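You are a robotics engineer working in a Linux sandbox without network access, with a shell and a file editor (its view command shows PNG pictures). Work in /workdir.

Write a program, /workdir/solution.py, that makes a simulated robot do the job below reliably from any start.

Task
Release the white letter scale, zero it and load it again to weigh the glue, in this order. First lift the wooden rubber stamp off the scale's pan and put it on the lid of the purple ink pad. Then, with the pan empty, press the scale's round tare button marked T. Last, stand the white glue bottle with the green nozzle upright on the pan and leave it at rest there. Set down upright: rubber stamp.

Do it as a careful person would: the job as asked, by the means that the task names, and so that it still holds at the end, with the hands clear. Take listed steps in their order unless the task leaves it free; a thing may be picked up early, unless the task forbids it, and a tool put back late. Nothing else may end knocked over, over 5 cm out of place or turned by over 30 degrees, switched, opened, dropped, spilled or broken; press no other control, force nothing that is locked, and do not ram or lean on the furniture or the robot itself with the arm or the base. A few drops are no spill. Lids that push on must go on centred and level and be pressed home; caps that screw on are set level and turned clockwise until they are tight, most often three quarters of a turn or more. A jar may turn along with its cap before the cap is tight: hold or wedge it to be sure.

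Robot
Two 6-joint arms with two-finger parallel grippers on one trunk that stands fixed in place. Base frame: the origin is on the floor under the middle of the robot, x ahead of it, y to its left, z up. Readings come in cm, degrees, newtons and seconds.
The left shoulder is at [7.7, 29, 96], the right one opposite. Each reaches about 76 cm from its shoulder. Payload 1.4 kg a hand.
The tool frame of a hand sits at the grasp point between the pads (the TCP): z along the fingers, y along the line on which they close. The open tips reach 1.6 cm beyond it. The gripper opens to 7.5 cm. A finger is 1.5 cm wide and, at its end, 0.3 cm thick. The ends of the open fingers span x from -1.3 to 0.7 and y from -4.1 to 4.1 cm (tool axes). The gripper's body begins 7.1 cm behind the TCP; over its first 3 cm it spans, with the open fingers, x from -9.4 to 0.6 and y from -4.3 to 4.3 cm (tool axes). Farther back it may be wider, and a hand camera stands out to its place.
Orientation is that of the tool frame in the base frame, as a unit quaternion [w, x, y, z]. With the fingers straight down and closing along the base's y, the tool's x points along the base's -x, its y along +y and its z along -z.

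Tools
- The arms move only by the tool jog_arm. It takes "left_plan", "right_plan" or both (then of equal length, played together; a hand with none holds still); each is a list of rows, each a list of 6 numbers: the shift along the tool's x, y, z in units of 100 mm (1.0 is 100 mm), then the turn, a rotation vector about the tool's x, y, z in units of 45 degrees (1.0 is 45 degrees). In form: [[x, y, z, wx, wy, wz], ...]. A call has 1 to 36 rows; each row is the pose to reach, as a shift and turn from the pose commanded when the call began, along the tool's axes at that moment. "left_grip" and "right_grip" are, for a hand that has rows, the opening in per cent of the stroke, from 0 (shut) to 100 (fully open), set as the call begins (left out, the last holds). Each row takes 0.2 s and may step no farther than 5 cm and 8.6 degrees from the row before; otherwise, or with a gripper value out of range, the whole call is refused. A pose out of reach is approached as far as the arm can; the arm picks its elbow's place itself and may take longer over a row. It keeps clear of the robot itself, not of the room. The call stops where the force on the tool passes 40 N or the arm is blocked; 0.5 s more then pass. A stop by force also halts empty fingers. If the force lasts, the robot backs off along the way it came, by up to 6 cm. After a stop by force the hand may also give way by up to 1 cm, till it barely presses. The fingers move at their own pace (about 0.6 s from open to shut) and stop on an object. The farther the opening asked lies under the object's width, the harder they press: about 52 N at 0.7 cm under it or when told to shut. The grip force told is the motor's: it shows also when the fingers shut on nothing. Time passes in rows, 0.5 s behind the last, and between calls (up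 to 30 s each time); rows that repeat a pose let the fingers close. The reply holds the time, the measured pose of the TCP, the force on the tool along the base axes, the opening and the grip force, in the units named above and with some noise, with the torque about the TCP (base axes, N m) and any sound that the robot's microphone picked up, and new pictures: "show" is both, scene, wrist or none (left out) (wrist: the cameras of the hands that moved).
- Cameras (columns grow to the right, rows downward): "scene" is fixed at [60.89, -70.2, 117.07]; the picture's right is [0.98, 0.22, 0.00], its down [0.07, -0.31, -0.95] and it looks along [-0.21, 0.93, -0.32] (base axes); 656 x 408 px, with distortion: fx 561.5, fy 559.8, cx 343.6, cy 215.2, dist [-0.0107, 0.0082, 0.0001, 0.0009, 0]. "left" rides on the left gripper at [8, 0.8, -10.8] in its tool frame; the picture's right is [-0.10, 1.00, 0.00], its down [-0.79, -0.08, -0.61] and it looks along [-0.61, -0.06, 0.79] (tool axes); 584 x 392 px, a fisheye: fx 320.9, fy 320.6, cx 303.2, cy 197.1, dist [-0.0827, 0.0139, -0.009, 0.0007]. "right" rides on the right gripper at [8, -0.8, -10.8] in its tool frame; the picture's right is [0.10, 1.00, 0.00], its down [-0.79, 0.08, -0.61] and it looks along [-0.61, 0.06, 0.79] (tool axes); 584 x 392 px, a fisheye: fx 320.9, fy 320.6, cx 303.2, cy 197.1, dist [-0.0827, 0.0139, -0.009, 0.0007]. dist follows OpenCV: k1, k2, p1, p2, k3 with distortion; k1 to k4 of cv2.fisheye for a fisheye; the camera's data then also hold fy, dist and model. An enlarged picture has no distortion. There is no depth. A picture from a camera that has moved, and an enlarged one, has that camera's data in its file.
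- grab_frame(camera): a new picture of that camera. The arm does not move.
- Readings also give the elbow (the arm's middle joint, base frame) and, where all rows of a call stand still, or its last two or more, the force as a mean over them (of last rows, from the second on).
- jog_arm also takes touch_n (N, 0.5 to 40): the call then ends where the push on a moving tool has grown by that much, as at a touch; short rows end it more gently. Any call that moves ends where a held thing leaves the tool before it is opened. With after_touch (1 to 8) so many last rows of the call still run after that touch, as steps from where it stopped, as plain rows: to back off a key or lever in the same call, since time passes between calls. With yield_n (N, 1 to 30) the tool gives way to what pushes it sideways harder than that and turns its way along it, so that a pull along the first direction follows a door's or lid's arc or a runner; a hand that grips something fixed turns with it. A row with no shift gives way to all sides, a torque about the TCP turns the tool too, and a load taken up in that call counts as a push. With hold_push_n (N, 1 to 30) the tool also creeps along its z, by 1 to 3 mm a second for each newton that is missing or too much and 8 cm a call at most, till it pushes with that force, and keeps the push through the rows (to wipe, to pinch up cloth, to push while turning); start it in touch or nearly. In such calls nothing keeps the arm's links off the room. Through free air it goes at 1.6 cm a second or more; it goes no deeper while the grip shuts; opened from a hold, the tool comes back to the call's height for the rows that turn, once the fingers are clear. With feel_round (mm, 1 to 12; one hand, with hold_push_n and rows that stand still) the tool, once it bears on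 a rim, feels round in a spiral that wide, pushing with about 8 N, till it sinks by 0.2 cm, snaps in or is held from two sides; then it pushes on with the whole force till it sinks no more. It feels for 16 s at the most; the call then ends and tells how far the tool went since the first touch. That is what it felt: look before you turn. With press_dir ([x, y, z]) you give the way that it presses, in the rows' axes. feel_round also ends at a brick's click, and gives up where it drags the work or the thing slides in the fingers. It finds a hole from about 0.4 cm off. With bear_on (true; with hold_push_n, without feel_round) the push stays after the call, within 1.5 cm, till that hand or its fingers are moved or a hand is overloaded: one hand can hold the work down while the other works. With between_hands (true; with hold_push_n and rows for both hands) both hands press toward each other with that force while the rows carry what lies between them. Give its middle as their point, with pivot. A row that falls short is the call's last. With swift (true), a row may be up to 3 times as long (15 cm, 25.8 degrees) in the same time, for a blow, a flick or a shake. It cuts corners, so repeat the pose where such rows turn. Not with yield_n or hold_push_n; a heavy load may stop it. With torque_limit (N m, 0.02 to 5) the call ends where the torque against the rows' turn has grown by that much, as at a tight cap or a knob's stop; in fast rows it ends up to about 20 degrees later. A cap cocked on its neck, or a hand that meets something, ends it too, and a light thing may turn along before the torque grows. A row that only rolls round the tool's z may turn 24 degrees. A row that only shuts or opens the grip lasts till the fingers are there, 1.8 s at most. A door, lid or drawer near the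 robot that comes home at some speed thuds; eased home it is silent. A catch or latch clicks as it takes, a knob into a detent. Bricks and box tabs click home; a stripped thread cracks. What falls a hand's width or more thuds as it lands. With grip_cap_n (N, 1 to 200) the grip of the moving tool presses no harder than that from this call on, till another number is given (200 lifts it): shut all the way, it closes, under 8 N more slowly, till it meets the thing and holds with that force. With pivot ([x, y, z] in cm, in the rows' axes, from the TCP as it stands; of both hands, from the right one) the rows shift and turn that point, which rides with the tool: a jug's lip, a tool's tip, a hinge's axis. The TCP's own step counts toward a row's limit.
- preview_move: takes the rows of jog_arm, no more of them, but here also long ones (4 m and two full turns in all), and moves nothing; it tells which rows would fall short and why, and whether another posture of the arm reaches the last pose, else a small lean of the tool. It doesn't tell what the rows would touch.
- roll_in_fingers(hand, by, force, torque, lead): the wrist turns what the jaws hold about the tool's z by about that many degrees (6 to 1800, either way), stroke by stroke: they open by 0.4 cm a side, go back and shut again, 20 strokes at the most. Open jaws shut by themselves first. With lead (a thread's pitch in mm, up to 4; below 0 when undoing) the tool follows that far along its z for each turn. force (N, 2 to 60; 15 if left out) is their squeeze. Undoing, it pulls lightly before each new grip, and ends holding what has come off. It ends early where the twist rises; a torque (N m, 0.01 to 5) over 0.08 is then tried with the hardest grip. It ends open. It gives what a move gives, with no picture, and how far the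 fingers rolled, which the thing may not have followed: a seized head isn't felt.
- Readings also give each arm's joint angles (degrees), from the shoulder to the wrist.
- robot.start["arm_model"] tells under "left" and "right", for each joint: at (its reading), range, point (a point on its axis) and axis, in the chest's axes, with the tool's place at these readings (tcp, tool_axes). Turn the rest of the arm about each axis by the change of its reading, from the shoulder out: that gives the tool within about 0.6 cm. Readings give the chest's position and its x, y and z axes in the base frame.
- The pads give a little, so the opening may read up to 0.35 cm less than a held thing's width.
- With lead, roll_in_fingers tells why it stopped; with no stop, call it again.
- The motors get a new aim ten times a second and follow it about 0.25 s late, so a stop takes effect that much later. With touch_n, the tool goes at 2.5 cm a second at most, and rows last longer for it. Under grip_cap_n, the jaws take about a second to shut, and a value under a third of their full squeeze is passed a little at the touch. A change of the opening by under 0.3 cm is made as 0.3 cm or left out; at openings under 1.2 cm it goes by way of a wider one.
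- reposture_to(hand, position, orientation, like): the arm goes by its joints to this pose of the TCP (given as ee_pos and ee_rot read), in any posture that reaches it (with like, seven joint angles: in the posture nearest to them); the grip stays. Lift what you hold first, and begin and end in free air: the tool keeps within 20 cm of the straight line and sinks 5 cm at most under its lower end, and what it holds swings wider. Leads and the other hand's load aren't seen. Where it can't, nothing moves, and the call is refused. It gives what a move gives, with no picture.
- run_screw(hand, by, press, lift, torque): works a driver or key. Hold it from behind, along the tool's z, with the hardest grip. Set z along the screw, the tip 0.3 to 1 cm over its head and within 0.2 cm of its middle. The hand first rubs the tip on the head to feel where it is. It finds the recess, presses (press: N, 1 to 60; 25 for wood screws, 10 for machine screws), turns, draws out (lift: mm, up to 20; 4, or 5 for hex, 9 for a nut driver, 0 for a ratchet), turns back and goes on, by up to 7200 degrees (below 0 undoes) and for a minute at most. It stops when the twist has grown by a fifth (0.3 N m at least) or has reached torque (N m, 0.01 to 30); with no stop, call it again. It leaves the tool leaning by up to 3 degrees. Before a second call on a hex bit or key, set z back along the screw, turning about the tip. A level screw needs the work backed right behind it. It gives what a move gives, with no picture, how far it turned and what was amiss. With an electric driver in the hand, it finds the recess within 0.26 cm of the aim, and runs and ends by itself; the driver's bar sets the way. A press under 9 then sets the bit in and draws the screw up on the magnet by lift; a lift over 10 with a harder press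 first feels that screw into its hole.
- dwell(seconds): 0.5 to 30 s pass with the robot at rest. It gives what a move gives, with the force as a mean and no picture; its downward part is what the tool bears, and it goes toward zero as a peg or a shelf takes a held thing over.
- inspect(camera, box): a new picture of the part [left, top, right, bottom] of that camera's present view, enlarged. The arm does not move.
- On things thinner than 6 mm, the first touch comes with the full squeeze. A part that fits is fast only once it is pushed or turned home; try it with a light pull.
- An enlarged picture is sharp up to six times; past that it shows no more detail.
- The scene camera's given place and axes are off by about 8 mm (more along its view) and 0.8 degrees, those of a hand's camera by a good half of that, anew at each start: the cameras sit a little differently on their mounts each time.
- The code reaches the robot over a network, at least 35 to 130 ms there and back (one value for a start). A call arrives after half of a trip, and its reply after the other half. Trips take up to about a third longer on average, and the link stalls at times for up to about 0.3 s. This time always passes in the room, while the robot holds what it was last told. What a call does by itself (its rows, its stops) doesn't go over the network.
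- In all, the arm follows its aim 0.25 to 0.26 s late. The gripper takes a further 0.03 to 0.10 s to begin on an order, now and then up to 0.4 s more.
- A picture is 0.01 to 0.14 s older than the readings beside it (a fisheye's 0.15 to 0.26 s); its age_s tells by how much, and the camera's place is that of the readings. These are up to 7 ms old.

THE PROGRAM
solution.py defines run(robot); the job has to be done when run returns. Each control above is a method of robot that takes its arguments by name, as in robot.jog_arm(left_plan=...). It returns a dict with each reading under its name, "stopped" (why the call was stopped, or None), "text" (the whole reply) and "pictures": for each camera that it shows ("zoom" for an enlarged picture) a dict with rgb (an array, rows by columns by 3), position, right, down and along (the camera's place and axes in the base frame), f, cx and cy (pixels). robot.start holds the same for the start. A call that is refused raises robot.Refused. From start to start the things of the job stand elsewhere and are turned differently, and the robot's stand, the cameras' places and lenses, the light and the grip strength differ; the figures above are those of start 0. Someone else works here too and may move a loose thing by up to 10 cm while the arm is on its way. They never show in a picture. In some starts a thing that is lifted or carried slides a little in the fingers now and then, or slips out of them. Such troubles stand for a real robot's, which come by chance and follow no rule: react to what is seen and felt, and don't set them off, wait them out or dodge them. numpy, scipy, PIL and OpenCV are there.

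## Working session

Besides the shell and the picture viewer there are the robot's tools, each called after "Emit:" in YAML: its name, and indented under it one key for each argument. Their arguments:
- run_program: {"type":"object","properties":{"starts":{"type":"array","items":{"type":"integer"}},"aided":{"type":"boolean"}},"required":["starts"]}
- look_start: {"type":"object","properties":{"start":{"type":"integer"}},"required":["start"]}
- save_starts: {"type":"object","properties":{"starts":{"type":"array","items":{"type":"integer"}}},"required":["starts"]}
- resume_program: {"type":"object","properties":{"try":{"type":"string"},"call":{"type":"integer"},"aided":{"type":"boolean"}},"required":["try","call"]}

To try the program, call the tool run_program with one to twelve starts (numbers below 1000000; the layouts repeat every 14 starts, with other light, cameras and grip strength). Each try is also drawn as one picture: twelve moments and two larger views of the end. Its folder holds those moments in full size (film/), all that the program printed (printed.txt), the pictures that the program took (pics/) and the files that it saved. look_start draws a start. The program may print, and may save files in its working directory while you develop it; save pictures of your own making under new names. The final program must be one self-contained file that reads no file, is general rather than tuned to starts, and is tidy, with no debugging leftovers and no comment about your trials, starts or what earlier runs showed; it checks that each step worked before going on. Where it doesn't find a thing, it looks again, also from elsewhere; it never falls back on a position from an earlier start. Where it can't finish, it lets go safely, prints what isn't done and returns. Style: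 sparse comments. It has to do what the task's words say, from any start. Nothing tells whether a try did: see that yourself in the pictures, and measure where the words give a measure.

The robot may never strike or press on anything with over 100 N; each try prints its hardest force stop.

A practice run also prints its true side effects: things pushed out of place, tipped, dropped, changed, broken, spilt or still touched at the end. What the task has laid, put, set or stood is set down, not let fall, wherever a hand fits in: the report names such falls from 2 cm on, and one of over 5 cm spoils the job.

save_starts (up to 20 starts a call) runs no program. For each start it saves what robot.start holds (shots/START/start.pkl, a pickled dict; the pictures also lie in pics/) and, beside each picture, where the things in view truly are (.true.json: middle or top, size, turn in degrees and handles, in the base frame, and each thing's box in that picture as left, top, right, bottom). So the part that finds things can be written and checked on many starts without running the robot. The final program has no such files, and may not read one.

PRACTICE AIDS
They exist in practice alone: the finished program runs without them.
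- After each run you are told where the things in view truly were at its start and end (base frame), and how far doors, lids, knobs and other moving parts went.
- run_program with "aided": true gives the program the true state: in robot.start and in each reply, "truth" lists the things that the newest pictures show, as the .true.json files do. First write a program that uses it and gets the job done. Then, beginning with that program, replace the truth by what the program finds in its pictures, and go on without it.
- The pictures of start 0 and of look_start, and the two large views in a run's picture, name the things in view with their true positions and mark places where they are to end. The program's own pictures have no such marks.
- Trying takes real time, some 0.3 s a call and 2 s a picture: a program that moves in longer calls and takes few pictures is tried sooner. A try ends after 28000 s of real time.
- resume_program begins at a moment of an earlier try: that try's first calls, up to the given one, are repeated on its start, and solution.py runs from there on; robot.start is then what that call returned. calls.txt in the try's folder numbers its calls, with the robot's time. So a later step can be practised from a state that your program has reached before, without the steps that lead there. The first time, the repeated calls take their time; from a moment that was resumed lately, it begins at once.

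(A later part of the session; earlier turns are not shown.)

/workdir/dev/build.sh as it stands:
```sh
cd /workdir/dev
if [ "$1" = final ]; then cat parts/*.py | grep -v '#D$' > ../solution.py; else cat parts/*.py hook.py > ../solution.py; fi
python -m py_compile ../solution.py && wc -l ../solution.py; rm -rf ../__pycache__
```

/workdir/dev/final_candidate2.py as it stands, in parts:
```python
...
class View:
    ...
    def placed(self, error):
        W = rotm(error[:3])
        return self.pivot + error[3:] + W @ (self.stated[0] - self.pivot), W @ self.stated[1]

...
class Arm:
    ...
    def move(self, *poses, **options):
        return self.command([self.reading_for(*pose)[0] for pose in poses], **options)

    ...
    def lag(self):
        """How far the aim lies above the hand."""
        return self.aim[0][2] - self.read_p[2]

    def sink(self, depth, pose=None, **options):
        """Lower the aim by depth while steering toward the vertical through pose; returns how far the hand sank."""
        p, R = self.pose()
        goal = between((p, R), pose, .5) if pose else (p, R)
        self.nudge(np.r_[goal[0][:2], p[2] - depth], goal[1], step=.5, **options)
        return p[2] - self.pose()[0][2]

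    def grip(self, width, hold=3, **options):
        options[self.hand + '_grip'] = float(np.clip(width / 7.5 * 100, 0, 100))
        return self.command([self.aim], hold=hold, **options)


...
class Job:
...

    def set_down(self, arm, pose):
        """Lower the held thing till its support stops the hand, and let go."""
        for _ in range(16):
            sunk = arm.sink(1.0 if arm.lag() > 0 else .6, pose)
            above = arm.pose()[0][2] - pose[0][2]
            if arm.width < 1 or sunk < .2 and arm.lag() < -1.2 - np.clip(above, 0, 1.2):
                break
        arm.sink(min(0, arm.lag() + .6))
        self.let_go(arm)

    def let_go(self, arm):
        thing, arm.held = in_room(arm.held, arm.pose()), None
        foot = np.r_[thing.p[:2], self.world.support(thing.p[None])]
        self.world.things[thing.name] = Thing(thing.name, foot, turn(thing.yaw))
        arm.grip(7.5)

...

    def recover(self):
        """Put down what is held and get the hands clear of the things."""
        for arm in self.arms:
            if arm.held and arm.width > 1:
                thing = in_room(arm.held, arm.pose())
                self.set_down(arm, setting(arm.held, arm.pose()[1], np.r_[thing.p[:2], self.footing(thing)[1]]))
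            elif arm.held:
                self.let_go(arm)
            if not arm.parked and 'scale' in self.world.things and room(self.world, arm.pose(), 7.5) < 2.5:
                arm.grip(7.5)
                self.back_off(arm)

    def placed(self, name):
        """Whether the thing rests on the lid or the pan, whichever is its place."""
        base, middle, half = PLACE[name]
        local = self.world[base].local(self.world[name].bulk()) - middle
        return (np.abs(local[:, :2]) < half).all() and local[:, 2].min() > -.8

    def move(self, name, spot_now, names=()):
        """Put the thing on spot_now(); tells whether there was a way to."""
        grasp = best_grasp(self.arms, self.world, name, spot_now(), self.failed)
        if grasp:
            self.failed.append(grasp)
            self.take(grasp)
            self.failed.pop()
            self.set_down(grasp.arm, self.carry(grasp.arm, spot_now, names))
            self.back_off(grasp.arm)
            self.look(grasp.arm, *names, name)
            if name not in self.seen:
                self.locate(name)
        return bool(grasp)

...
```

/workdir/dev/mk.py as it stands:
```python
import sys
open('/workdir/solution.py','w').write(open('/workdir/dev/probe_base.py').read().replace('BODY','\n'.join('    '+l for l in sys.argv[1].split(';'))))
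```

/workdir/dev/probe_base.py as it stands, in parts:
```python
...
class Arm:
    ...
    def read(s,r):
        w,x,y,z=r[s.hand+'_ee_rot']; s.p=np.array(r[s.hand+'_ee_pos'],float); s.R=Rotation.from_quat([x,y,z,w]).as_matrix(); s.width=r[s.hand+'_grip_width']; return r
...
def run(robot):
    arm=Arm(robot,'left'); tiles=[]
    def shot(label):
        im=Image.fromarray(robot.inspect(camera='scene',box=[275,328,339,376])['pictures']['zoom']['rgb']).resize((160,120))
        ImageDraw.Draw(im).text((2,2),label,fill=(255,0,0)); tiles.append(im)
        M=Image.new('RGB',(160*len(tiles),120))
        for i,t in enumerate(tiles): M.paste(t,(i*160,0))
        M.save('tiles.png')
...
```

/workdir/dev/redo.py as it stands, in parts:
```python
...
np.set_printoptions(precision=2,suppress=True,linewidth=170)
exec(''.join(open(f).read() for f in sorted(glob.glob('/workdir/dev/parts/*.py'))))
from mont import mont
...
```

Emit:
resume_program:
  try: "034_start11011"
  call: 125

```text
start 11011: the program ran to its end; ended at 130 s after 2 calls; force stops 0; side effects: none; picture: runs/042_start11011/film.png
truly, at the start (base frame, cm): rubber stamp middle [57.8, 6.6, 79.2], turned -141.0 degrees; ink pad middle [55.2, 22.7, 76.6], turned 128.0 degrees; letter scale tare button middle [49.4, -7.8, 77.9], slid to -0.0 (shut 0.0, open 0.2); glue bottle middle [67.9, 12.8, 84.2], turned 161.0 degrees; letter scale pan top [52.9, 3.4, 77.8], turned -45.0 degrees; ink pad lid middle [55.1, 22.6, 77.4], turned to -0.0 degrees (shut 0.0, open 125.0); left table drawer middle [29.4, 32.3, 66.4], slid to 0.0 (shut 0.0, open 31.0); letter scale middle [51.6, 2.1, 76.9], turned -45.0 degrees; glue nozzle middle [67.9, 12.8, 93.5], turned to 0.0 degrees (shut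 0.0, open 180.0); long thin paper wedge middle [62.0, 36.5, 76.0], its own corners [[57.3, 35.1, 76.0], [57.9, 33.8, 76.0], [66.7, 38.5, 76.0], [66.3, 38.8, 76.0]], 100% lying open; long wide paper wedge middle [62.5, 37.9, 76.0], its own corners [[57.1, 37.1, 76.1], [57.2, 35.2, 76.0], [67.7, 39.7, 76.1], [57.1, 37.1, 76.1]], 100% lying open; letter middle [36.0, 57.3, 76.0], its own corners [[25.3, 52.6, 76.0], [33.3, 45.9, 76.0], [46.8, 62.0, 76.0], [38.8, 68.7, 76.0]], 100% lying open; paper strip middle [61.5, 42.6, 76.0], its own corners [[58.9, 42.4, 76.0], [63.7, 41.4, 76.0], [64.1, 43.1, 76.0], [59.2, 43.6, 76.0]], 100% lying open; paper strip middle [63.4, 40.0, 76.0], its own corners [[61.4, 38.0, 76.0], [61.4, 38.0, 76.0], [65.1, 41.6, 76.0], [63.4, 40.9, 76.0]], 100% lying open; chrysanthemum spray middle [55.9, 45.4, 78.2], turned -45.0 degrees; short paper wedge middle [66.2, 43.0, 76.0], its own corners [[64.0, 42.6, 76.0], [63.9, 41.0, 76.1], [68.5, 44.1, 76.1], [64.0, 42.6, 76.0]], 100% lying open
truly, at the end (base frame, cm): rubber stamp middle [55.7, 22.8, 78.9], turned -129.0 degrees; ink pad middle [55.2, 22.7, 76.6], turned 128.0 degrees; letter scale tare button middle [49.4, -7.8, 77.9], slid to -0.0 (shut 0.0, open 0.2); glue bottle middle [53.5, 3.1, 86.0], turned 163.0 degrees; letter scale pan top [52.9, 3.4, 77.8], turned -45.0 degrees; glue nozzle middle [53.5, 3.1, 95.3], turned to 0.0 degrees (shut 0.0, open 180.0); letter scale middle [51.6, 2.1, 76.9], turned -45.0 degrees; ink pad lid middle [55.1, 22.6, 77.4], turned to -0.0 degrees (shut 0.0, open 125.0); paper scrap middle [75.9, 27.8, 76.3], its own corners [[74.9, 27.8, 76.3], [76.7, 26.4, 76.3], [76.7, 26.4, 76.3], [76.1, 29.2, 76.3]], 100% lying open; long thin paper wedge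 middle [62.0, 36.5, 76.0], its own corners [[57.3, 35.1, 76.0], [57.9, 33.8, 76.0], [66.7, 38.5, 76.0], [66.3, 38.8, 76.0]], 100% lying open; long wide paper wedge middle [62.5, 37.9, 76.0], its own corners [[57.1, 37.1, 76.1], [57.2, 35.2, 76.0], [67.7, 39.7, 76.1], [57.1, 37.1, 76.1]], 100% lying open; cutting mat middle [77.7, 28.3, 76.1], turned -45.0 degrees; paper strip middle [63.4, 40.0, 76.0], its own corners [[61.4, 38.0, 76.0], [61.4, 38.0, 76.0], [65.1, 41.6, 76.0], [63.4, 40.9, 76.0]], 100% lying open; ruler middle [90.4, 12.8, 76.3], turned 10.0 degrees; paper strip middle [61.5, 42.6, 76.0], its own corners [[58.9, 42.4, 76.0], [63.7, 41.4, 76.0], [64.1, 43.1, 76.0], [59.2, 43.6, 76.0]], 100% lying open; short paper wedge middle [66.2, 43.0, 76.0], its own corners [[64.0, 42.6, 76.0], [63.9, 41.0, 76.1], [68.5, 44.1, 76.1], [64.0, 42.6, 76.0]], 100% lying open
truly, parts that move: letter scale tare button slides from 0 (shut) to 2 (open) mm: -0 at the start, -0 to -0 on the way, -0 at the end; ink pad lid turns from 0 (shut) to 125 (open) degrees: -0 at the start, -0 to -0 on the way, -0 at the end; left table drawer slides from 0 (shut) to 310 (open) mm: 0 at the start, 0 to 0 on the way, 0 at the end; glue nozzle turns from 0 (shut) to 180 (open) degrees: 0 at the start, 0 to 0 on the way, 0 at the end
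```

```bash
cd /workdir && cp dev/final_candidate2.py solution.py; cat > dev/tl.py <<'E'
import glob,sys
from PIL import Image
ims=[Image.open(d+'/tiles.png') for d in sorted(glob.glob('/workdir/runs/*_start*'))[-int(sys.argv[1]):]]
M=Image.new('RGB',(sum(i.width+10 for i in ims),120)); x=0
for i in ims: M.paste(i,(x,0)); x+=i.width+10
M.save('/workdir/dev/tiles.png')
E
python3 dev/tl.py 3
```

```text
(no output)
```

View /workdir/dev/tiles.png

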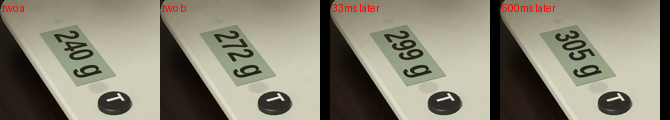

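```bash
cd /workdir && python3 - <<'E'
s=open('dev/probe_base.py').read()
s=s.replace("arm=Arm(robot,'left')","arm=Arm(robot,'left' if 2<robot.start['left_grip_width']<4 else 'right')").replace("[275,328,339,376]","BOX")
open('dev/probe_base.py','w').write(s)
E
python3 dev/mk.py "BOX=[275,328,339,376];w=arm.width;for k in range(1,7): arm.grip(w+.1+.31*k,hold=1), shot(f'{arm.width}');arm.grip(7.5);shot('open')"
```

```text
(no output)
```

Emit:
resume_program:
  try: "034_start11011"
  call: 125

```text
start 11011: the program ran to its end; ended at 136 s after 14 calls; force stops 0; side effects: none; picture: runs/043_start11011/film.png
truly, at the start (base frame, cm): rubber stamp middle [57.8, 6.6, 79.2], turned -141.0 degrees; ink pad middle [55.2, 22.7, 76.6], turned 128.0 degrees; letter scale tare button middle [49.4, -7.8, 77.9], slid to -0.0 (shut 0.0, open 0.2); glue bottle middle [67.9, 12.8, 84.2], turned 161.0 degrees; letter scale pan top [52.9, 3.4, 77.8], turned -45.0 degrees; ink pad lid middle [55.1, 22.6, 77.4], turned to -0.0 degrees (shut 0.0, open 125.0); left table drawer middle [29.4, 32.3, 66.4], slid to 0.0 (shut 0.0, open 31.0); letter scale middle [51.6, 2.1, 76.9], turned -45.0 degrees; glue nozzle middle [67.9, 12.8, 93.5], turned to 0.0 degrees (shut 0.0, open 180.0); long thin paper wedge middle [62.0, 36.5, 76.0], its own corners [[57.3, 35.1, 76.0], [57.9, 33.8, 76.0], [66.7, 38.5, 76.0], [66.3, 38.8, 76.0]], 100% lying open; long wide paper wedge middle [62.5, 37.9, 76.0], its own corners [[57.1, 37.1, 76.1], [57.2, 35.2, 76.0], [67.7, 39.7, 76.1], [57.1, 37.1, 76.1]], 100% lying open; letter middle [36.0, 57.3, 76.0], its own corners [[25.3, 52.6, 76.0], [33.3, 45.9, 76.0], [46.8, 62.0, 76.0], [38.8, 68.7, 76.0]], 100% lying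 open; paper strip middle [61.5, 42.6, 76.0], its own corners [[58.9, 42.4, 76.0], [63.7, 41.4, 76.0], [64.1, 43.1, 76.0], [59.2, 43.6, 76.0]], 100% lying open; paper strip middle [63.4, 40.0, 76.0], its own corners [[61.4, 38.0, 76.0], [61.4, 38.0, 76.0], [65.1, 41.6, 76.0], [63.4, 40.9, 76.0]], 100% lying open; chrysanthemum spray middle [55.9, 45.4, 78.2], turned -45.0 degrees; short paper wedge middle [66.2, 43.0, 76.0], its own corners [[64.0, 42.6, 76.0], [63.9, 41.0, 76.1], [68.5, 44.1, 76.1], [64.0, 42.6, 76.0]], 100% lying open
truly, at the end (base frame, cm): rubber stamp middle [55.7, 22.8, 78.9], turned -129.0 degrees; ink pad middle [55.2, 22.7, 76.6], turned 128.0 degrees; letter scale tare button middle [49.4, -7.8, 77.9], slid to -0.0 (shut 0.0, open 0.2); glue bottle middle [53.6, 3.1, 86.0], turned 164.0 degrees; letter scale pan top [52.9, 3.4, 77.8], turned -45.0 degrees; glue nozzle middle [53.6, 3.1, 95.3], turned to 0.0 degrees (shut 0.0, open 180.0); letter scale middle [51.6, 2.1, 76.9], turned -45.0 degrees; ink pad lid middle [55.1, 22.6, 77.4], turned to -0.0 degrees (shut 0.0, open 125.0); paper scrap middle [75.9, 27.8, 76.3], its own corners [[74.9, 27.8, 76.3], [76.7, 26.4, 76.3], [76.7, 26.4, 76.3], [76.1, 29.2, 76.3]], 100% lying open; long thin paper wedge middle [62.0, 36.5, 76.0], its own corners [[57.3, 35.1, 76.0], [57.9, 33.8, 76.0], [66.7, 38.5, 76.0], [66.3, 38.8, 76.0]], 100% lying open; long wide paper wedge middle [62.5, 37.9, 76.0], its own corners [[57.1, 37.1, 76.1], [57.2, 35.2, 76.0], [67.7, 39.7, 76.1], [57.1, 37.1, 76.1]], 100% lying open; cutting mat middle [77.7, 28.3, 76.1], turned -45.0 degrees; paper strip middle [63.4, 40.0, 76.0], its own corners [[61.4, 38.0, 76.0], [61.4, 38.0, 76.0], [65.1, 41.6, 76.0], [63.4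, 40.9, 76.0]], 100% lying open; ruler middle [90.4, 12.8, 76.3], turned 10.0 degrees; paper strip middle [61.5, 42.6, 76.0], its own corners [[58.9, 42.4, 76.0], [63.7, 41.4, 76.0], [64.1, 43.1, 76.0], [59.2, 43.6, 76.0]], 100% lying open; short paper wedge middle [66.2, 43.0, 76.0], its own corners [[64.0, 42.6, 76.0], [63.9, 41.0, 76.1], [68.5, 44.1, 76.1], [64.0, 42.6, 76.0]], 100% lying open
truly, parts that move: letter scale tare button slides from 0 (shut) to 2 (open) mm: -0 at the start, -0 to -0 on the way, -0 at the end; ink pad lid turns from 0 (shut) to 125 (open) degrees: -0 at the start, -0 to -0 on the way, -0 at the end; left table drawer slides from 0 (shut) to 310 (open) mm: 0 at the start, 0 to 0 on the way, 0 at the end; glue nozzle turns from 0 (shut) to 180 (open) degrees: 0 at the start, 0 to 0 on the way, 0 at the end
```

```bash
cd /workdir && cp dev/final_candidate2.py solution.py; python3 dev/tl.py 1; python3 - <<'E'
import glob
from PIL import Image
M=Image.new('RGB',(1312,408))
for i,n in enumerate(['023_start9172','032_start226']):
    f=sorted(glob.glob(f'/workdir/runs/{n}/pics/*scene.png'))[-1]; M.paste(Image.open(f),(656*i,0))
M.save('/workdir/dev/a.png')
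E
```

```text
(no output)
```

View /workdir/dev/tiles.png

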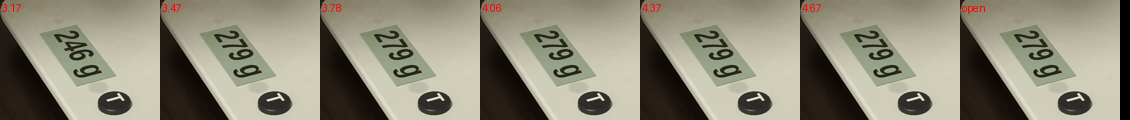

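View /workdir/dev/a.png

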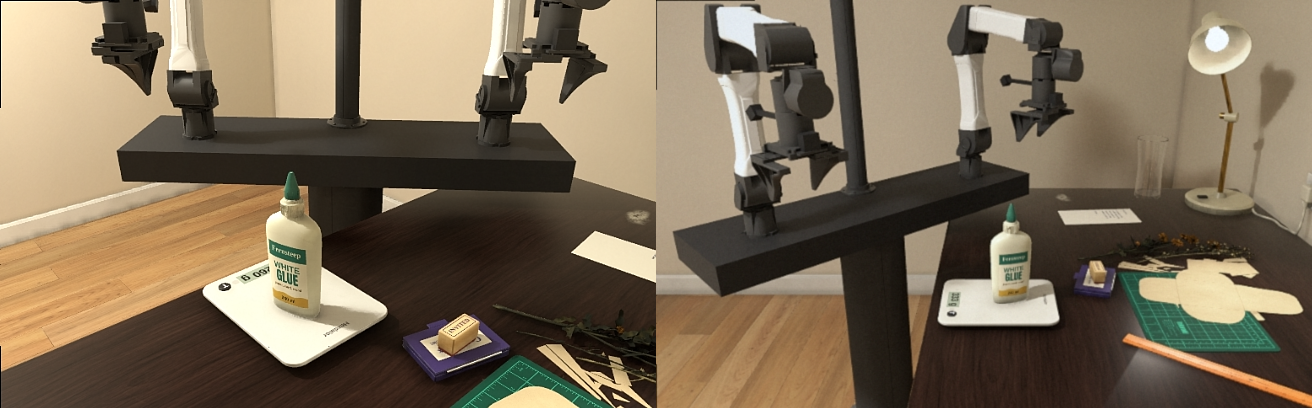

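```bash
cd /workdir && python3 dev/mk.py "BOX=[275,328,339,376];arm.grip(7.5);shot('open');for k in range(4): arm.grip(0,hold=8,grip_cap_n=2), print(arm.width), shot(f'pinch {arm.width}'), arm.grip(7.5), shot('open')"
```

```text
(no output)
```

Emit:
resume_program:
  try: "034_start11011"
  call: 125

```text
start 11011: the program ran to its end; ended at 159 s after 18 calls; force stops 0; side effects: none; picture: runs/044_start11011/film.png
truly, at the start (base frame, cm): rubber stamp middle [57.8, 6.6, 79.2], turned -141.0 degrees; ink pad middle [55.2, 22.7, 76.6], turned 128.0 degrees; letter scale tare button middle [49.4, -7.8, 77.9], slid to -0.0 (shut 0.0, open 0.2); glue bottle middle [67.9, 12.8, 84.2], turned 161.0 degrees; letter scale pan top [52.9, 3.4, 77.8], turned -45.0 degrees; ink pad lid middle [55.1, 22.6, 77.4], turned to -0.0 degrees (shut 0.0, open 125.0); left table drawer middle [29.4, 32.3, 66.4], slid to 0.0 (shut 0.0, open 31.0); letter scale middle [51.6, 2.1, 76.9], turned -45.0 degrees; glue nozzle middle [67.9, 12.8, 93.5], turned to 0.0 degrees (shut 0.0, open 180.0); long thin paper wedge middle [62.0, 36.5, 76.0], its own corners [[57.3, 35.1, 76.0], [57.9, 33.8, 76.0], [66.7, 38.5, 76.0], [66.3, 38.8, 76.0]], 100% lying open; long wide paper wedge middle [62.5, 37.9, 76.0], its own corners [[57.1, 37.1, 76.1], [57.2, 35.2, 76.0], [67.7, 39.7, 76.1], [57.1, 37.1, 76.1]], 100% lying open; letter middle [36.0, 57.3, 76.0], its own corners [[25.3, 52.6, 76.0], [33.3, 45.9, 76.0], [46.8, 62.0, 76.0], [38.8, 68.7, 76.0]], 100% lying open; paper strip middle [61.5, 42.6, 76.0], its own corners [[58.9, 42.4, 76.0], [63.7, 41.4, 76.0], [64.1, 43.1, 76.0], [59.2, 43.6, 76.0]], 100% lying open; paper strip middle [63.4, 40.0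, 76.0], its own corners [[61.4, 38.0, 76.0], [61.4, 38.0, 76.0], [65.1, 41.6, 76.0], [63.4, 40.9, 76.0]], 100% lying open; chrysanthemum spray middle [55.9, 45.4, 78.2], turned -45.0 degrees; short paper wedge middle [66.2, 43.0, 76.0], its own corners [[64.0, 42.6, 76.0], [63.9, 41.0, 76.1], [68.5, 44.1, 76.1], [64.0, 42.6, 76.0]], 100% lying open
truly, at the end (base frame, cm): rubber stamp middle [55.7, 22.8, 78.9], turned -129.0 degrees; ink pad middle [55.2, 22.7, 76.6], turned 128.0 degrees; letter scale tare button middle [49.4, -7.8, 77.9], slid to -0.0 (shut 0.0, open 0.2); glue bottle middle [53.6, 3.2, 86.0], turned 164.0 degrees; letter scale pan top [52.9, 3.4, 77.8], turned -45.0 degrees; glue nozzle middle [53.6, 3.2, 95.3], turned to 0.0 degrees (shut 0.0, open 180.0); letter scale middle [51.6, 2.1, 76.9], turned -45.0 degrees; ink pad lid middle [55.1, 22.6, 77.4], turned to -0.0 degrees (shut 0.0, open 125.0); paper scrap middle [75.9, 27.8, 76.3], its own corners [[74.9, 27.8, 76.3], [76.7, 26.4, 76.3], [76.7, 26.4, 76.3], [76.1, 29.2, 76.3]], 100% lying open; long thin paper wedge middle [62.0, 36.5, 76.0], its own corners [[57.3, 35.1, 76.0], [57.9, 33.8, 76.0], [66.7, 38.5, 76.0], [66.3, 38.8, 76.0]], 100% lying open; long wide paper wedge middle [62.5, 37.9, 76.0], its own corners [[57.1, 37.1, 76.1], [57.2, 35.2, 76.0], [67.7, 39.7, 76.1], [57.1, 37.1, 76.1]], 100% lying open; cutting mat middle [77.7, 28.3, 76.1], turned -45.0 degrees; paper strip middle [63.4, 40.0, 76.0], its own corners [[61.4, 38.0, 76.0], [61.4, 38.0, 76.0], [65.1, 41.6, 76.0], [63.4, 40.9, 76.0]], 100% lying open; ruler middle [90.4, 12.8, 76.3], turned 10.0 degrees; paper strip middle [61.5, 42.6, 76.0], its own corners [[58.9, 42.4, 76.0], [63.7, 41.4, 76.0], [64.1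, 43.1, 76.0], [59.2, 43.6, 76.0]], 100% lying open; short paper wedge middle [66.2, 43.0, 76.0], its own corners [[64.0, 42.6, 76.0], [63.9, 41.0, 76.1], [68.5, 44.1, 76.1], [64.0, 42.6, 76.0]], 100% lying open
truly, parts that move: letter scale tare button slides from 0 (shut) to 2 (open) mm: -0 at the start, -0 to -0 on the way, -0 at the end; ink pad lid turns from 0 (shut) to 125 (open) degrees: -0 at the start, -0 to -0 on the way, -0 at the end; left table drawer slides from 0 (shut) to 310 (open) mm: 0 at the start, 0 to 0 on the way, 0 at the end; glue nozzle turns from 0 (shut) to 180 (open) degrees: 0 at the start, 0 to 0 on the way, 0 at the end
3.22
3.28
3.26
3.2
```

```bash
cd /workdir && python3 dev/mk.py "BOX=[215,255,279,303];shot('held');arm.grip(7.5);shot('open');for k in range(3): arm.grip(0,hold=8,grip_cap_n=2), print(arm.width), shot(f'pinch {arm.width}'), arm.grip(7.5), shot('open')"
```

```text
(no output)
```

Emit:
resume_program:
  try: "023_start9172"
  call: 127

```text
start 9172: the program ran to its end; ended at 152 s after 15 calls; force stops 0; side effects: none; picture: runs/045_start9172/film.png
truly, at the start (base frame, cm): rubber stamp middle [58.5, 1.9, 79.2], turned 134.0 degrees; ink pad middle [59.0, 16.3, 76.6], turned -61.0 degrees; letter scale tare button middle [49.4, -14.9, 77.9], slid to -0.0 (shut 0.0, open 0.2); glue bottle middle [70.7, -4.7, 84.2], turned 69.0 degrees; letter scale pan top [52.9, -3.7, 77.8], turned -45.0 degrees; letter scale middle [51.6, -4.9, 76.9], turned -45.0 degrees; left table drawer middle [29.5, 25.2, 66.4], slid to 0.0 (shut 0.0, open 31.0); ink pad lid middle [59.2, 16.4, 77.4], turned to -0.0 degrees (shut 0.0, open 125.0); glue nozzle middle [70.7, -4.7, 93.5], turned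 to 0.0 degrees (shut 0.0, open 180.0)
truly, at the end (base frame, cm): rubber stamp middle [59.5, 16.4, 78.9], turned 135.0 degrees; ink pad middle [59.0, 16.3, 76.6], turned -61.0 degrees; letter scale tare button middle [49.4, -14.9, 77.9], slid to -0.0 (shut 0.0, open 0.2); glue bottle middle [53.7, -4.1, 86.0], turned 64.0 degrees; letter scale pan top [52.9, -3.7, 77.8], turned -45.0 degrees; glue nozzle middle [53.7, -4.1, 95.3], turned to 0.0 degrees (shut 0.0, open 180.0); letter scale middle [51.6, -4.9, 76.9], turned -45.0 degrees; ink pad lid middle [59.2, 16.4, 77.4], turned to -0.0 degrees (shut 0.0, open 125.0); long thin paper wedge middle [62.1, 29.4, 76.0], its own corners [[57.3, 28.0, 76.0], [57.9, 26.7, 76.0], [66.7, 31.4, 76.0], [66.3, 31.7, 76.0]], 100% lying open; cutting mat middle [77.7, 21.2, 76.1], turned -45.0 degrees; long wide paper wedge middle [62.5, 30.8, 76.0], its own corners [[57.1, 30.0, 76.1], [57.2, 28.1, 76.0], [67.8, 32.6, 76.1], [57.1, 30.0, 76.1]], 100% lying open; paper scrap middle [64.3, 32.0, 76.0], its own corners [[63.6, 31.9, 76.0], [63.6, 31.9, 76.0], [64.8, 31.9, 76.0], [64.0, 32.6, 76.0]], 100% lying open; paper scrap middle [62.7, 33.3, 76.0], its own corners [[61.9, 33.1, 76.0], [62.0, 31.9, 76.0], [63.4, 34.1, 76.0], [63.4, 34.2, 76.0]], 100% lying open; paper strip middle [63.4, 32.9, 76.0], its own corners [[61.4, 30.9, 76.0], [61.4, 30.9, 76.0], [65.1, 34.5, 76.0], [63.4, 33.8, 76.0]], 100% lying open; ruler middle [90.4, 5.7, 76.3], turned 10.0 degrees; paper scrap middle [66.2, 34.0, 76.0], its own corners [[65.2, 33.3, 76.0], [66.2, 33.2, 76.0], [66.2, 33.2, 76.0], [66.6, 34.7, 76.0]], 100% lying open
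truly, parts that move: letter scale tare button slides from 0 (shut) to 2 (open) mm: -0 at the start, -0 to 2 on the way, -0 at the end; left table drawer slides from 0 (shut) to 310 (open) mm: 0 at the start, 0 to 0 on the way, 0 at the end; ink pad lid turns from 0 (shut) to 125 (open) degrees: -0 at the start, -0 to -0 on the way, -0 at the end; glue nozzle turns from 0 (shut) to 180 (open) degrees: 0 at the start, 0 to 0 on the way, 0 at the end; right table drawer slides from 0 (shut) to 310 (open) mm: 0 at the start, 0 to 0 on the way, 0 at the end
2.82
2.79
2.88
```

```bash
cd /workdir && cp dev/final_candidate2.py solution.py; cat > dev/tl.py <<'E'
import glob,sys
from PIL import Image
ims=[Image.open(d+'/tiles.png') for d in sorted(glob.glob('/workdir/runs/*_start*'))[-int(sys.argv[1]):]]
M=Image.new('RGB',(max(i.width for i in ims),sum(i.height for i in ims))); y=0
for i in ims: M.paste(i,(0,y)); y+=i.height
M.save('/workdir/dev/tiles.png')
E
python3 dev/tl.py 2
```

```text
(no output)
```

View /workdir/dev/tiles.png

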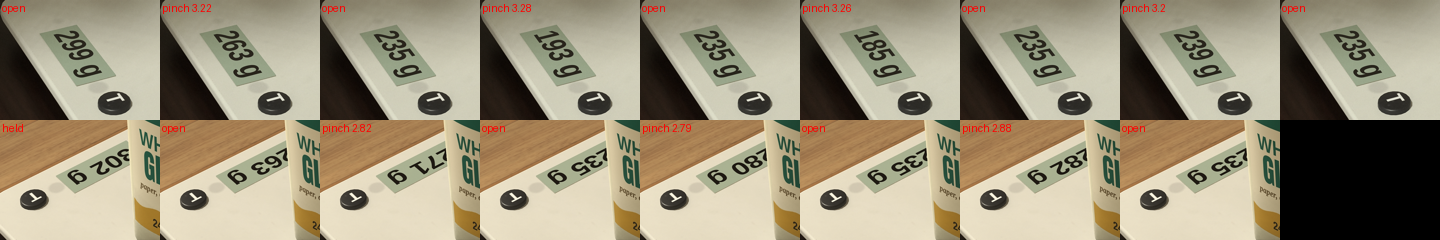

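```bash
cd /workdir && sh dev/build.sh final && cmp solution.py dev/final_candidate2.py && cp -r dev/parts dev/parts_034 && grep -ln "def set_down" dev/parts/* && python3 - <<'E'
import glob
f=[p for p in glob.glob('/workdir/dev/parts/*.py') if 'def set_down' in open(p).read()][0]
s=open(f).read()
i=s.index('    def set_down'); print(s[i:s.index('    def recover')]); i=s.index('    def move(self, name'); print(s[i:i+900])
E
```

```text
1440 ../solution.py
dev/parts/40_job.py
    def set_down(self, arm, pose):
        """Lower the held thing till its support stops the hand, and let go."""
        for _ in range(16):
            sunk = arm.sink(1.0 if arm.lag() > 0 else .6, pose)
            above = arm.pose()[0][2] - pose[0][2]
            note('down', arm.pose()[0] - pose[0], 'lag', arm.lag(), arm.force, truth(arm.held.name, in_room(arm.held, arm.pose()), self.world, self, arm))  #D
            if arm.width < 1 or sunk < .2 and arm.lag() < -1.2 - np.clip(above, 0, 1.2):
                break
        arm.sink(min(0, arm.lag() + .6))
        self.let_go(arm)

    def let_go(self, arm):
        thing, arm.held = in_room(arm.held, arm.pose()), None
        foot = np.r_[thing.p[:2], self.world.support(thing.p[None])]
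        self.world.things[thing.name] = Thing(thing.name, foot, turn(thing.yaw))
        arm.grip(7.5)

    def back_off(self, arm):
        p, R = arm.pose()
        arm.nudge(*raised(backed((p, R), 10), .7), step=1.5)


    def move(self, name, spot_now, names=()):
        """Put the thing on spot_now(); tells whether there was a way to."""
        grasp = best_grasp(self.arms, self.world, name, spot_now(), self.failed)
        if grasp:
            self.failed.append(grasp)
            self.take(grasp)
            self.failed.pop()
            self.set_down(grasp.arm, self.carry(grasp.arm, spot_now, names))
            self.back_off(grasp.arm)
            self.look(grasp.arm, *names, name)
            if name not in self.seen:
                self.locate(name)
        return bool(grasp)

    def clear_pan(self):
        if not self.world.things:
            self.survey()
        for name in ('pad', 'bottle', 'stamp'):
            if name not in self.world.things or name == 'stamp':
                self.locate(name)
        if self.placed('stamp'):
            return
        if not self.move('stamp', la
```

```bash
cd /workdir && python3 - <<'E'
f='/workdir/dev/parts/40_job.py'
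s=open(f).read()
s=s.replace("""        arm.sink(min(0, arm.lag() + .6))
        self.let_go(arm)

""","""        arm.sink(min(0, arm.lag() + .6))
        by_cap = arm.held.name == 'bottle' and abs(arm.width - arm.held_width) < .45
        self.let_go(arm)
        if by_cap and self.placed('bottle'):
            self.steady(arm)

    def steady(self, arm):
        \"\"\"Touch the cap lightly, without a push, so that the scale settles on the bottle's own weight.\"\"\"
        arm.grip(0, hold=8, grip_cap_n=2)
        arm.grip(7.5)
        arm.grip(7.5, hold=0, grip_cap_n=200)

""")
open(f,'w').write(s)
E
sh dev/build.sh final; diff dev/final_candidate2.py solution.py; cp solution.py dev/final_candidate3.py; md5sum solution.py
```

```text
1449 ../solution.py
1308a1309
>         by_cap = arm.held.name == 'bottle' and abs(arm.width - arm.held_width) < .45
1309a1311,1318
>         if by_cap and self.placed('bottle'):
>             self.steady(arm)
> 
>     def steady(self, arm):
>         """Touch the cap lightly, without a push, so that the scale settles on the bottle's own weight."""
>         arm.grip(0, hold=8, grip_cap_n=2)
>         arm.grip(7.5)
>         arm.grip(7.5, hold=0, grip_cap_n=200)
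5dc827300595701951eb6f282832bc93  solution.py
```

Emit:
run_program:
  starts: [12000,12001,12002,12003,12004,12005,12006,12007,12008,12009,12010,12011]

```text
start 12000: the program ran to its end; ended at 147 s after 136 calls; force stops 0; side effects: none; picture: runs/046_start12000/film.png
truly, at the start (base frame, cm): rubber stamp middle [58.5, 1.9, 79.2], turned 134.0 degrees; ink pad middle [59.0, 16.4, 76.6], turned -61.0 degrees; letter scale tare button middle [49.4, -14.9, 77.9], slid to -0.0 (shut 0.0, open 0.2); glue bottle middle [70.7, -4.6, 84.2], turned 69.0 degrees; letter scale pan top [52.9, -3.7, 77.8], turned -45.0 degrees; left table drawer middle [29.5, 25.2, 66.4], slid to 0.0 (shut 0.0, open 31.0); letter scale middle [51.6, -4.9, 76.9], turned -45.0 degrees; ink pad lid middle [59.2, 16.4, 77.4], turned to -0.0 degrees (shut 0.0, open 125.0); long thin paper wedge middle [62.0, 29.5, 76.0], its own corners [[57.3, 28.0, 76.0], [57.9, 26.7, 76.0], [66.7, 31.5, 76.0], [66.3, 31.7, 76.0]], 100% lying open; long wide paper wedge middle [62.5, 30.9, 76.0], its own corners [[57.1, 30.0, 76.1], [57.2, 28.1, 76.0], [67.7, 32.6, 76.1], [57.1, 30.0, 76.1]], 100% lying open; letter middle [36.0, 50.2, 76.0], its own corners [[25.3, 45.5, 76.0], [33.3, 38.8, 76.0], [46.8, 54.9, 76.0], [38.8, 61.6, 76.0]], 100% lying open; paper strip middle [61.5, 35.5, 76.0], its own corners [[58.9, 35.3, 76.0], [63.7, 34.3, 76.0], [64.1, 36.0, 76.0], [59.2, 36.5, 76.0]], 100% lying open; paper strip middle [63.4, 32.9, 76.0], its own corners [[61.4, 30.9, 76.0], [61.4, 30.9, 76.0], [65.1, 34.6, 76.0], [63.4, 33.9, 76.0]], 100% lying open; glue nozzle middle [70.7, -4.6, 93.5], turned to 0.0 degrees (shut 0.0, open 180.0)
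truly, at the end (base frame, cm): rubber stamp middle [59.7, 16.3, 78.9], turned 132.0 degrees; ink pad middle [59.0, 16.4, 76.6], turned -61.0 degrees; letter scale tare button middle [49.4, -14.9, 77.9], slid to -0.0 (shut 0.0, open 0.2); glue bottle middle [53.7, -3.8, 86.0], turned 57.0 degrees; letter scale pan top [52.9, -3.7, 77.8], turned -45.0 degrees; letter middle [36.0, 50.2, 76.0], its own corners [[25.3, 45.5, 76.0], [33.3, 38.8, 76.0], [46.8, 54.9, 76.0], [38.8, 61.6, 76.0]], 100% lying open; left table drawer middle [29.5, 25.2, 66.4], slid to 0.0 (shut 0.0, open 31.0); glue nozzle middle [53.7, -3.8, 95.3], turned to 0.0 degrees (shut 0.0, open 180.0); chrysanthemum spray middle [55.9, 38.3, 78.2], turned -45.0 degrees; long wide paper wedge middle [62.5, 30.9, 76.0], its own corners [[57.1, 30.0, 76.1], [57.2, 28.1, 76.0], [67.7, 32.6, 76.1], [57.1, 30.0, 76.1]], 100% lying open; long thin paper wedge middle [62.0, 29.5, 76.0], its own corners [[57.3, 28.0, 76.0], [57.9, 26.7, 76.0], [66.7, 31.5, 76.0], [66.3, 31.7, 76.0]], 100% lying open; paper strip middle [61.5, 35.5, 76.0], its own corners [[58.9, 35.3, 76.0], [63.7, 34.3, 76.0], [64.1, 36.0, 76.0], [59.2, 36.5, 76.0]], 100% lying open; ink pad lid middle [59.2, 16.4, 77.4], turned to -0.0 degrees (shut 0.0, open 125.0); paper scrap middle [62.7, 33.4, 76.0], its own corners [[61.9, 33.1, 76.0], [62.0, 31.9, 76.0], [63.4, 34.1, 76.0], [63.4, 34.2, 76.0]], 100% lying open; paper strip middle [63.4, 32.9, 76.0], its own corners [[61.4, 30.9, 76.0], [61.4, 30.9, 76.0], [65.1, 34.6, 76.0], [63.4, 33.9, 76.0]], 100% lying open; letter scale middle [51.6, -4.9, 76.9], turned -45.0 degrees
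truly, parts that move: letter scale tare button slides from 0 (shut) to 2 (open) mm: -0 at the start, -0 to 2 on the way, -0 at the end; left table drawer slides from 0 (shut) to 310 (open) mm: 0 at the start, 0 to 0 on the way, 0 at the end; ink pad lid turns from 0 (shut) to 125 (open) degrees: -0 at the start, -0 to -0 on the way, -0 at the end; glue nozzle turns from 0 (shut) to 180 (open) degrees: 0 at the start, 0 to 0 on the way, 0 at the end; right table drawer slides from 0 (shut) to 310 (open) mm: 0 at the start, 0 to 0 on the way, 0 at the end
Done.

start 12001: the program ran to its end; ended at 128 s after 129 calls; force stops 0; side effects: none; picture: runs/046_start12001/film.png
truly, at the start (base frame, cm): rubber stamp middle [53.0, -4.6, 79.2], turned 133.0 degrees; ink pad middle [41.6, 22.9, 76.6], turned -39.0 degrees; letter scale tare button middle [45.9, -11.4, 77.9], slid to -0.0 (shut 0.0, open 0.2); glue bottle middle [62.6, 6.0, 84.2], turned 153.0 degrees; letter scale pan top [49.4, -0.1, 77.8], turned -45.0 degrees; ink pad lid middle [41.7, 23.1, 77.4], turned to -0.0 degrees (shut 0.0, open 125.0); letter scale middle [48.1, -1.4, 76.9], turned -45.0 degrees; glue nozzle middle [62.6, 6.0, 93.5], turned to 0.0 degrees (shut 0.0, open 180.0); left table drawer middle [25.9, 28.8, 66.4], slid to 0.0 (shut 0.0, open 31.0); long thin paper wedge middle [58.5, 33.0, 76.0], its own corners [[53.8, 31.5, 76.0], [54.4, 30.3, 76.0], [63.1, 35.0, 76.0], [62.7, 35.2, 76.0]], 100% lying open; long wide paper wedge middle [58.9, 34.4, 76.0], its own corners [[53.6, 33.5, 76.1], [53.7, 31.6, 76.0], [64.2, 36.2, 76.1], [53.6, 33.5, 76.1]], 100% lying open; paper strip middle [59.9, 36.5, 76.0], its own corners [[57.8, 34.5, 76.0], [57.8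, 34.5, 76.0], [61.5, 38.1, 76.0], [59.9, 37.4, 76.0]], 100% lying open; paper strip middle [58.0, 39.1, 76.0], its own corners [[55.4, 38.8, 76.0], [60.2, 37.9, 76.0], [60.6, 39.5, 76.0], [55.7, 40.1, 76.0]], 100% lying open
truly, at the end (base frame, cm): rubber stamp middle [42.2, 22.8, 78.9], turned 136.0 degrees; ink pad middle [41.5, 22.8, 76.6], turned -39.0 degrees; letter scale tare button middle [45.9, -11.4, 77.9], slid to -0.0 (shut 0.0, open 0.2); glue bottle middle [50.3, 0.4, 86.0], turned 162.0 degrees; letter scale pan top [49.4, -0.1, 77.8], turned -45.0 degrees; ink pad lid middle [41.6, 23.0, 77.4], turned to -0.0 degrees (shut 0.0, open 125.0); letter middle [32.5, 53.8, 76.0], its own corners [[21.7, 49.1, 76.0], [29.8, 42.3, 76.0], [43.3, 58.4, 76.0], [35.2, 65.2, 76.0]], 100% lying open; left table drawer middle [25.9, 28.8, 66.4], slid to 0.0 (shut 0.0, open 31.0); glue nozzle middle [50.3, 0.4, 95.3], turned to 0.0 degrees (shut 0.0, open 180.0); long wide paper wedge middle [58.9, 34.4, 76.0], its own corners [[53.6, 33.5, 76.1], [53.7, 31.6, 76.0], [64.2, 36.2, 76.1], [53.6, 33.5, 76.1]], 100% lying open; long thin paper wedge middle [58.5, 33.0, 76.0], its own corners [[53.8, 31.5, 76.0], [54.4, 30.3, 76.0], [63.1, 35.0, 76.0], [62.7, 35.2, 76.0]], 100% lying open; chrysanthemum spray middle [52.3, 41.9, 78.2], turned -45.0 degrees; paper strip middle [58.0, 39.1, 76.0], its own corners [[55.4, 38.8, 76.0], [60.2, 37.9, 76.0], [60.6, 39.5, 76.0], [55.7, 40.1, 76.0]], 100% lying open; paper strip middle [59.9, 36.5, 76.0], its own corners [[57.8, 34.5, 76.0], [57.8, 34.5, 76.0], [61.5, 38.1, 76.0], [59.9, 37.4, 76.0]], 100% lying open; chrysanthemum spray middle [55.8, 41.3, 78.0], turned -45.0 degrees; short paper wedge middle [62.7, 39.4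, 76.0], its own corners [[60.5, 39.1, 76.0], [60.4, 37.4, 76.1], [65.0, 40.6, 76.1], [60.5, 39.1, 76.0]], 100% lying open
truly, parts that move: letter scale tare button slides from 0 (shut) to 2 (open) mm: -0 at the start, -0 to 2 on the way, -0 at the end; ink pad lid turns from 0 (shut) to 125 (open) degrees: -0 at the start, -0 to -0 on the way, -0 at the end; glue nozzle turns from 0 (shut) to 180 (open) degrees: 0 at the start, 0 to 0 on the way, 0 at the end; left table drawer slides from 0 (shut) to 310 (open) mm: 0 at the start, 0 to 0 on the way, 0 at the end; right table drawer slides from 0 (shut) to 310 (open) mm: 0 at the start, 0 to 0 on the way, 0 at the end
Done.

start 12002: the program ran to its end; ended at 161 s after 145 calls; force stops 0; side effects: none; picture: runs/046_start12002/film.png
truly, at the start (base frame, cm): rubber stamp middle [60.0, -6.4, 79.2], turned 95.0 degrees; ink pad middle [59.4, 11.5, 76.6], turned -38.0 degrees; letter scale tare button middle [53.0, -18.4, 77.9], slid to -0.0 (shut 0.0, open 0.2); glue bottle middle [70.0, 3.7, 84.2], turned 135.0 degrees; letter scale pan top [56.4, -7.2, 77.8], turned -45.0 degrees; letter scale middle [55.2, -8.5, 76.9], turned -45.0 degrees; left table drawer middle [33.0, 21.7, 66.4], slid to 0.0 (shut 0.0, open 31.0); ink pad lid middle [59.5, 11.6, 77.4], turned to -0.0 degrees (shut 0.0, open 125.0); glue nozzle middle [70.0, 3.7, 93.5], turned to 0.0 degrees (shut 0.0, open 180.0); letter middle [39.6, 46.7, 76.0], its own corners [[28.8, 42.0, 76.0], [36.9, 35.3, 76.0], [50.3, 51.4, 76.0], [42.3, 58.1, 76.0]], 100% lying open; long thin paper wedge middle [65.6, 25.9, 76.0], its own corners [[60.8, 24.5, 76.0], [61.5, 23.2, 76.0], [70.2, 27.9, 76.0], [69.8, 28.2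, 76.0]], 100% lying open; long wide paper wedge middle [66.0, 27.3, 76.0], its own corners [[60.7, 26.5, 76.1], [60.7, 24.6, 76.0], [71.3, 29.1, 76.1], [60.7, 26.5, 76.1]], 100% lying open
truly, at the end (base frame, cm): rubber stamp middle [59.4, 11.6, 78.9], turned 70.0 degrees; ink pad middle [59.4, 11.5, 76.6], turned -38.0 degrees; letter scale tare button middle [53.0, -18.4, 77.9], slid to -0.0 (shut 0.0, open 0.2); glue bottle middle [56.7, -6.0, 86.0], turned 140.0 degrees; letter scale pan top [56.4, -7.2, 77.8], turned -45.0 degrees; letter middle [39.6, 46.7, 76.0], its own corners [[28.8, 42.0, 76.0], [36.9, 35.3, 76.0], [50.3, 51.4, 76.0], [42.3, 58.1, 76.0]], 100% lying open; left table drawer middle [33.0, 21.7, 66.4], slid to 0.0 (shut 0.0, open 31.0); glue nozzle middle [56.7, -6.0, 95.3], turned to 0.0 degrees (shut 0.0, open 180.0); letter scale middle [55.2, -8.5, 76.9], turned -45.0 degrees
truly, parts that move: letter scale tare button slides from 0 (shut) to 2 (open) mm: -0 at the start, -0 to 2 on the way, -0 at the end; left table drawer slides from 0 (shut) to 310 (open) mm: 0 at the start, 0 to 0 on the way, 0 at the end; ink pad lid turns from 0 (shut) to 125 (open) degrees: -0 at the start, -0 to -0 on the way, -0 at the end; glue nozzle turns from 0 (shut) to 180 (open) degrees: 0 at the start, 0 to 0 on the way, 0 at the end; right table drawer slides from 0 (shut) to 310 (open) mm: 0 at the start, 0 to 0 on the way, 0 at the end
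Setback: the hand did not get round the stamp.
Done.

start 12003: the program ran to its end; ended at 119 s after 120 calls; force stops 0; side effects: none; picture: runs/046_start12003/film.png
truly, at the start (base frame, cm): rubber stamp middle [53.2, -1.1, 79.2], turned 8.0 degrees; ink pad middle [48.0, 19.4, 76.6], turned 44.0 degrees; letter scale tare button middle [45.9, -11.4, 77.9], slid to -0.0 (shut 0.0, open 0.2); glue bottle middle [62.3, 14.9, 84.2], turned 35.0 degrees; letter scale pan top [49.4, -0.1, 77.8], turned -45.0 degrees; ink pad lid middle [47.9, 19.6, 77.4], turned to -0.0 degrees (shut 0.0, open 125.0); letter scale middle [48.1, -1.4, 76.9], turned -45.0 degrees; glue nozzle middle [62.3, 14.9, 93.5], turned to 0.0 degrees (shut 0.0, open 180.0); left table drawer middle [25.9, 28.8, 66.4], slid to 0.0 (shut 0.0, open 31.0); long thin paper wedge middle [58.5, 33.0, 76.0], its own corners [[53.8, 31.5, 76.0], [54.4, 30.2, 76.0], [63.2, 35.0, 76.0], [62.7, 35.2, 76.0]], 100% lying open; long wide paper wedge middle [58.9, 34.4, 76.0], its own corners [[53.6, 33.5, 76.1], [53.7, 31.6, 76.0], [64.2, 36.2, 76.1], [53.6, 33.5, 76.1]], 100% lying open; paper strip middle [59.9, 36.5, 76.0], its own corners [[57.8, 34.4, 76.0], [57.8, 34.4, 76.0], [61.5, 38.1, 76.0], [59.9, 37.4, 76.0]], 100% lying open; paper strip middle [58.0, 39.0, 76.0], its own corners [[55.4, 38.8, 76.0], [60.2, 37.8, 76.0], [60.6, 39.5, 76.0], [55.7, 40.1, 76.0]], 100% lying open; letter middle [32.5, 53.7, 76.0], its own corners [[21.8, 49.1, 76.0], [29.8, 42.3, 76.0], [43.3, 58.4, 76.0], [35.3, 65.2, 76.0]], 100% lying open
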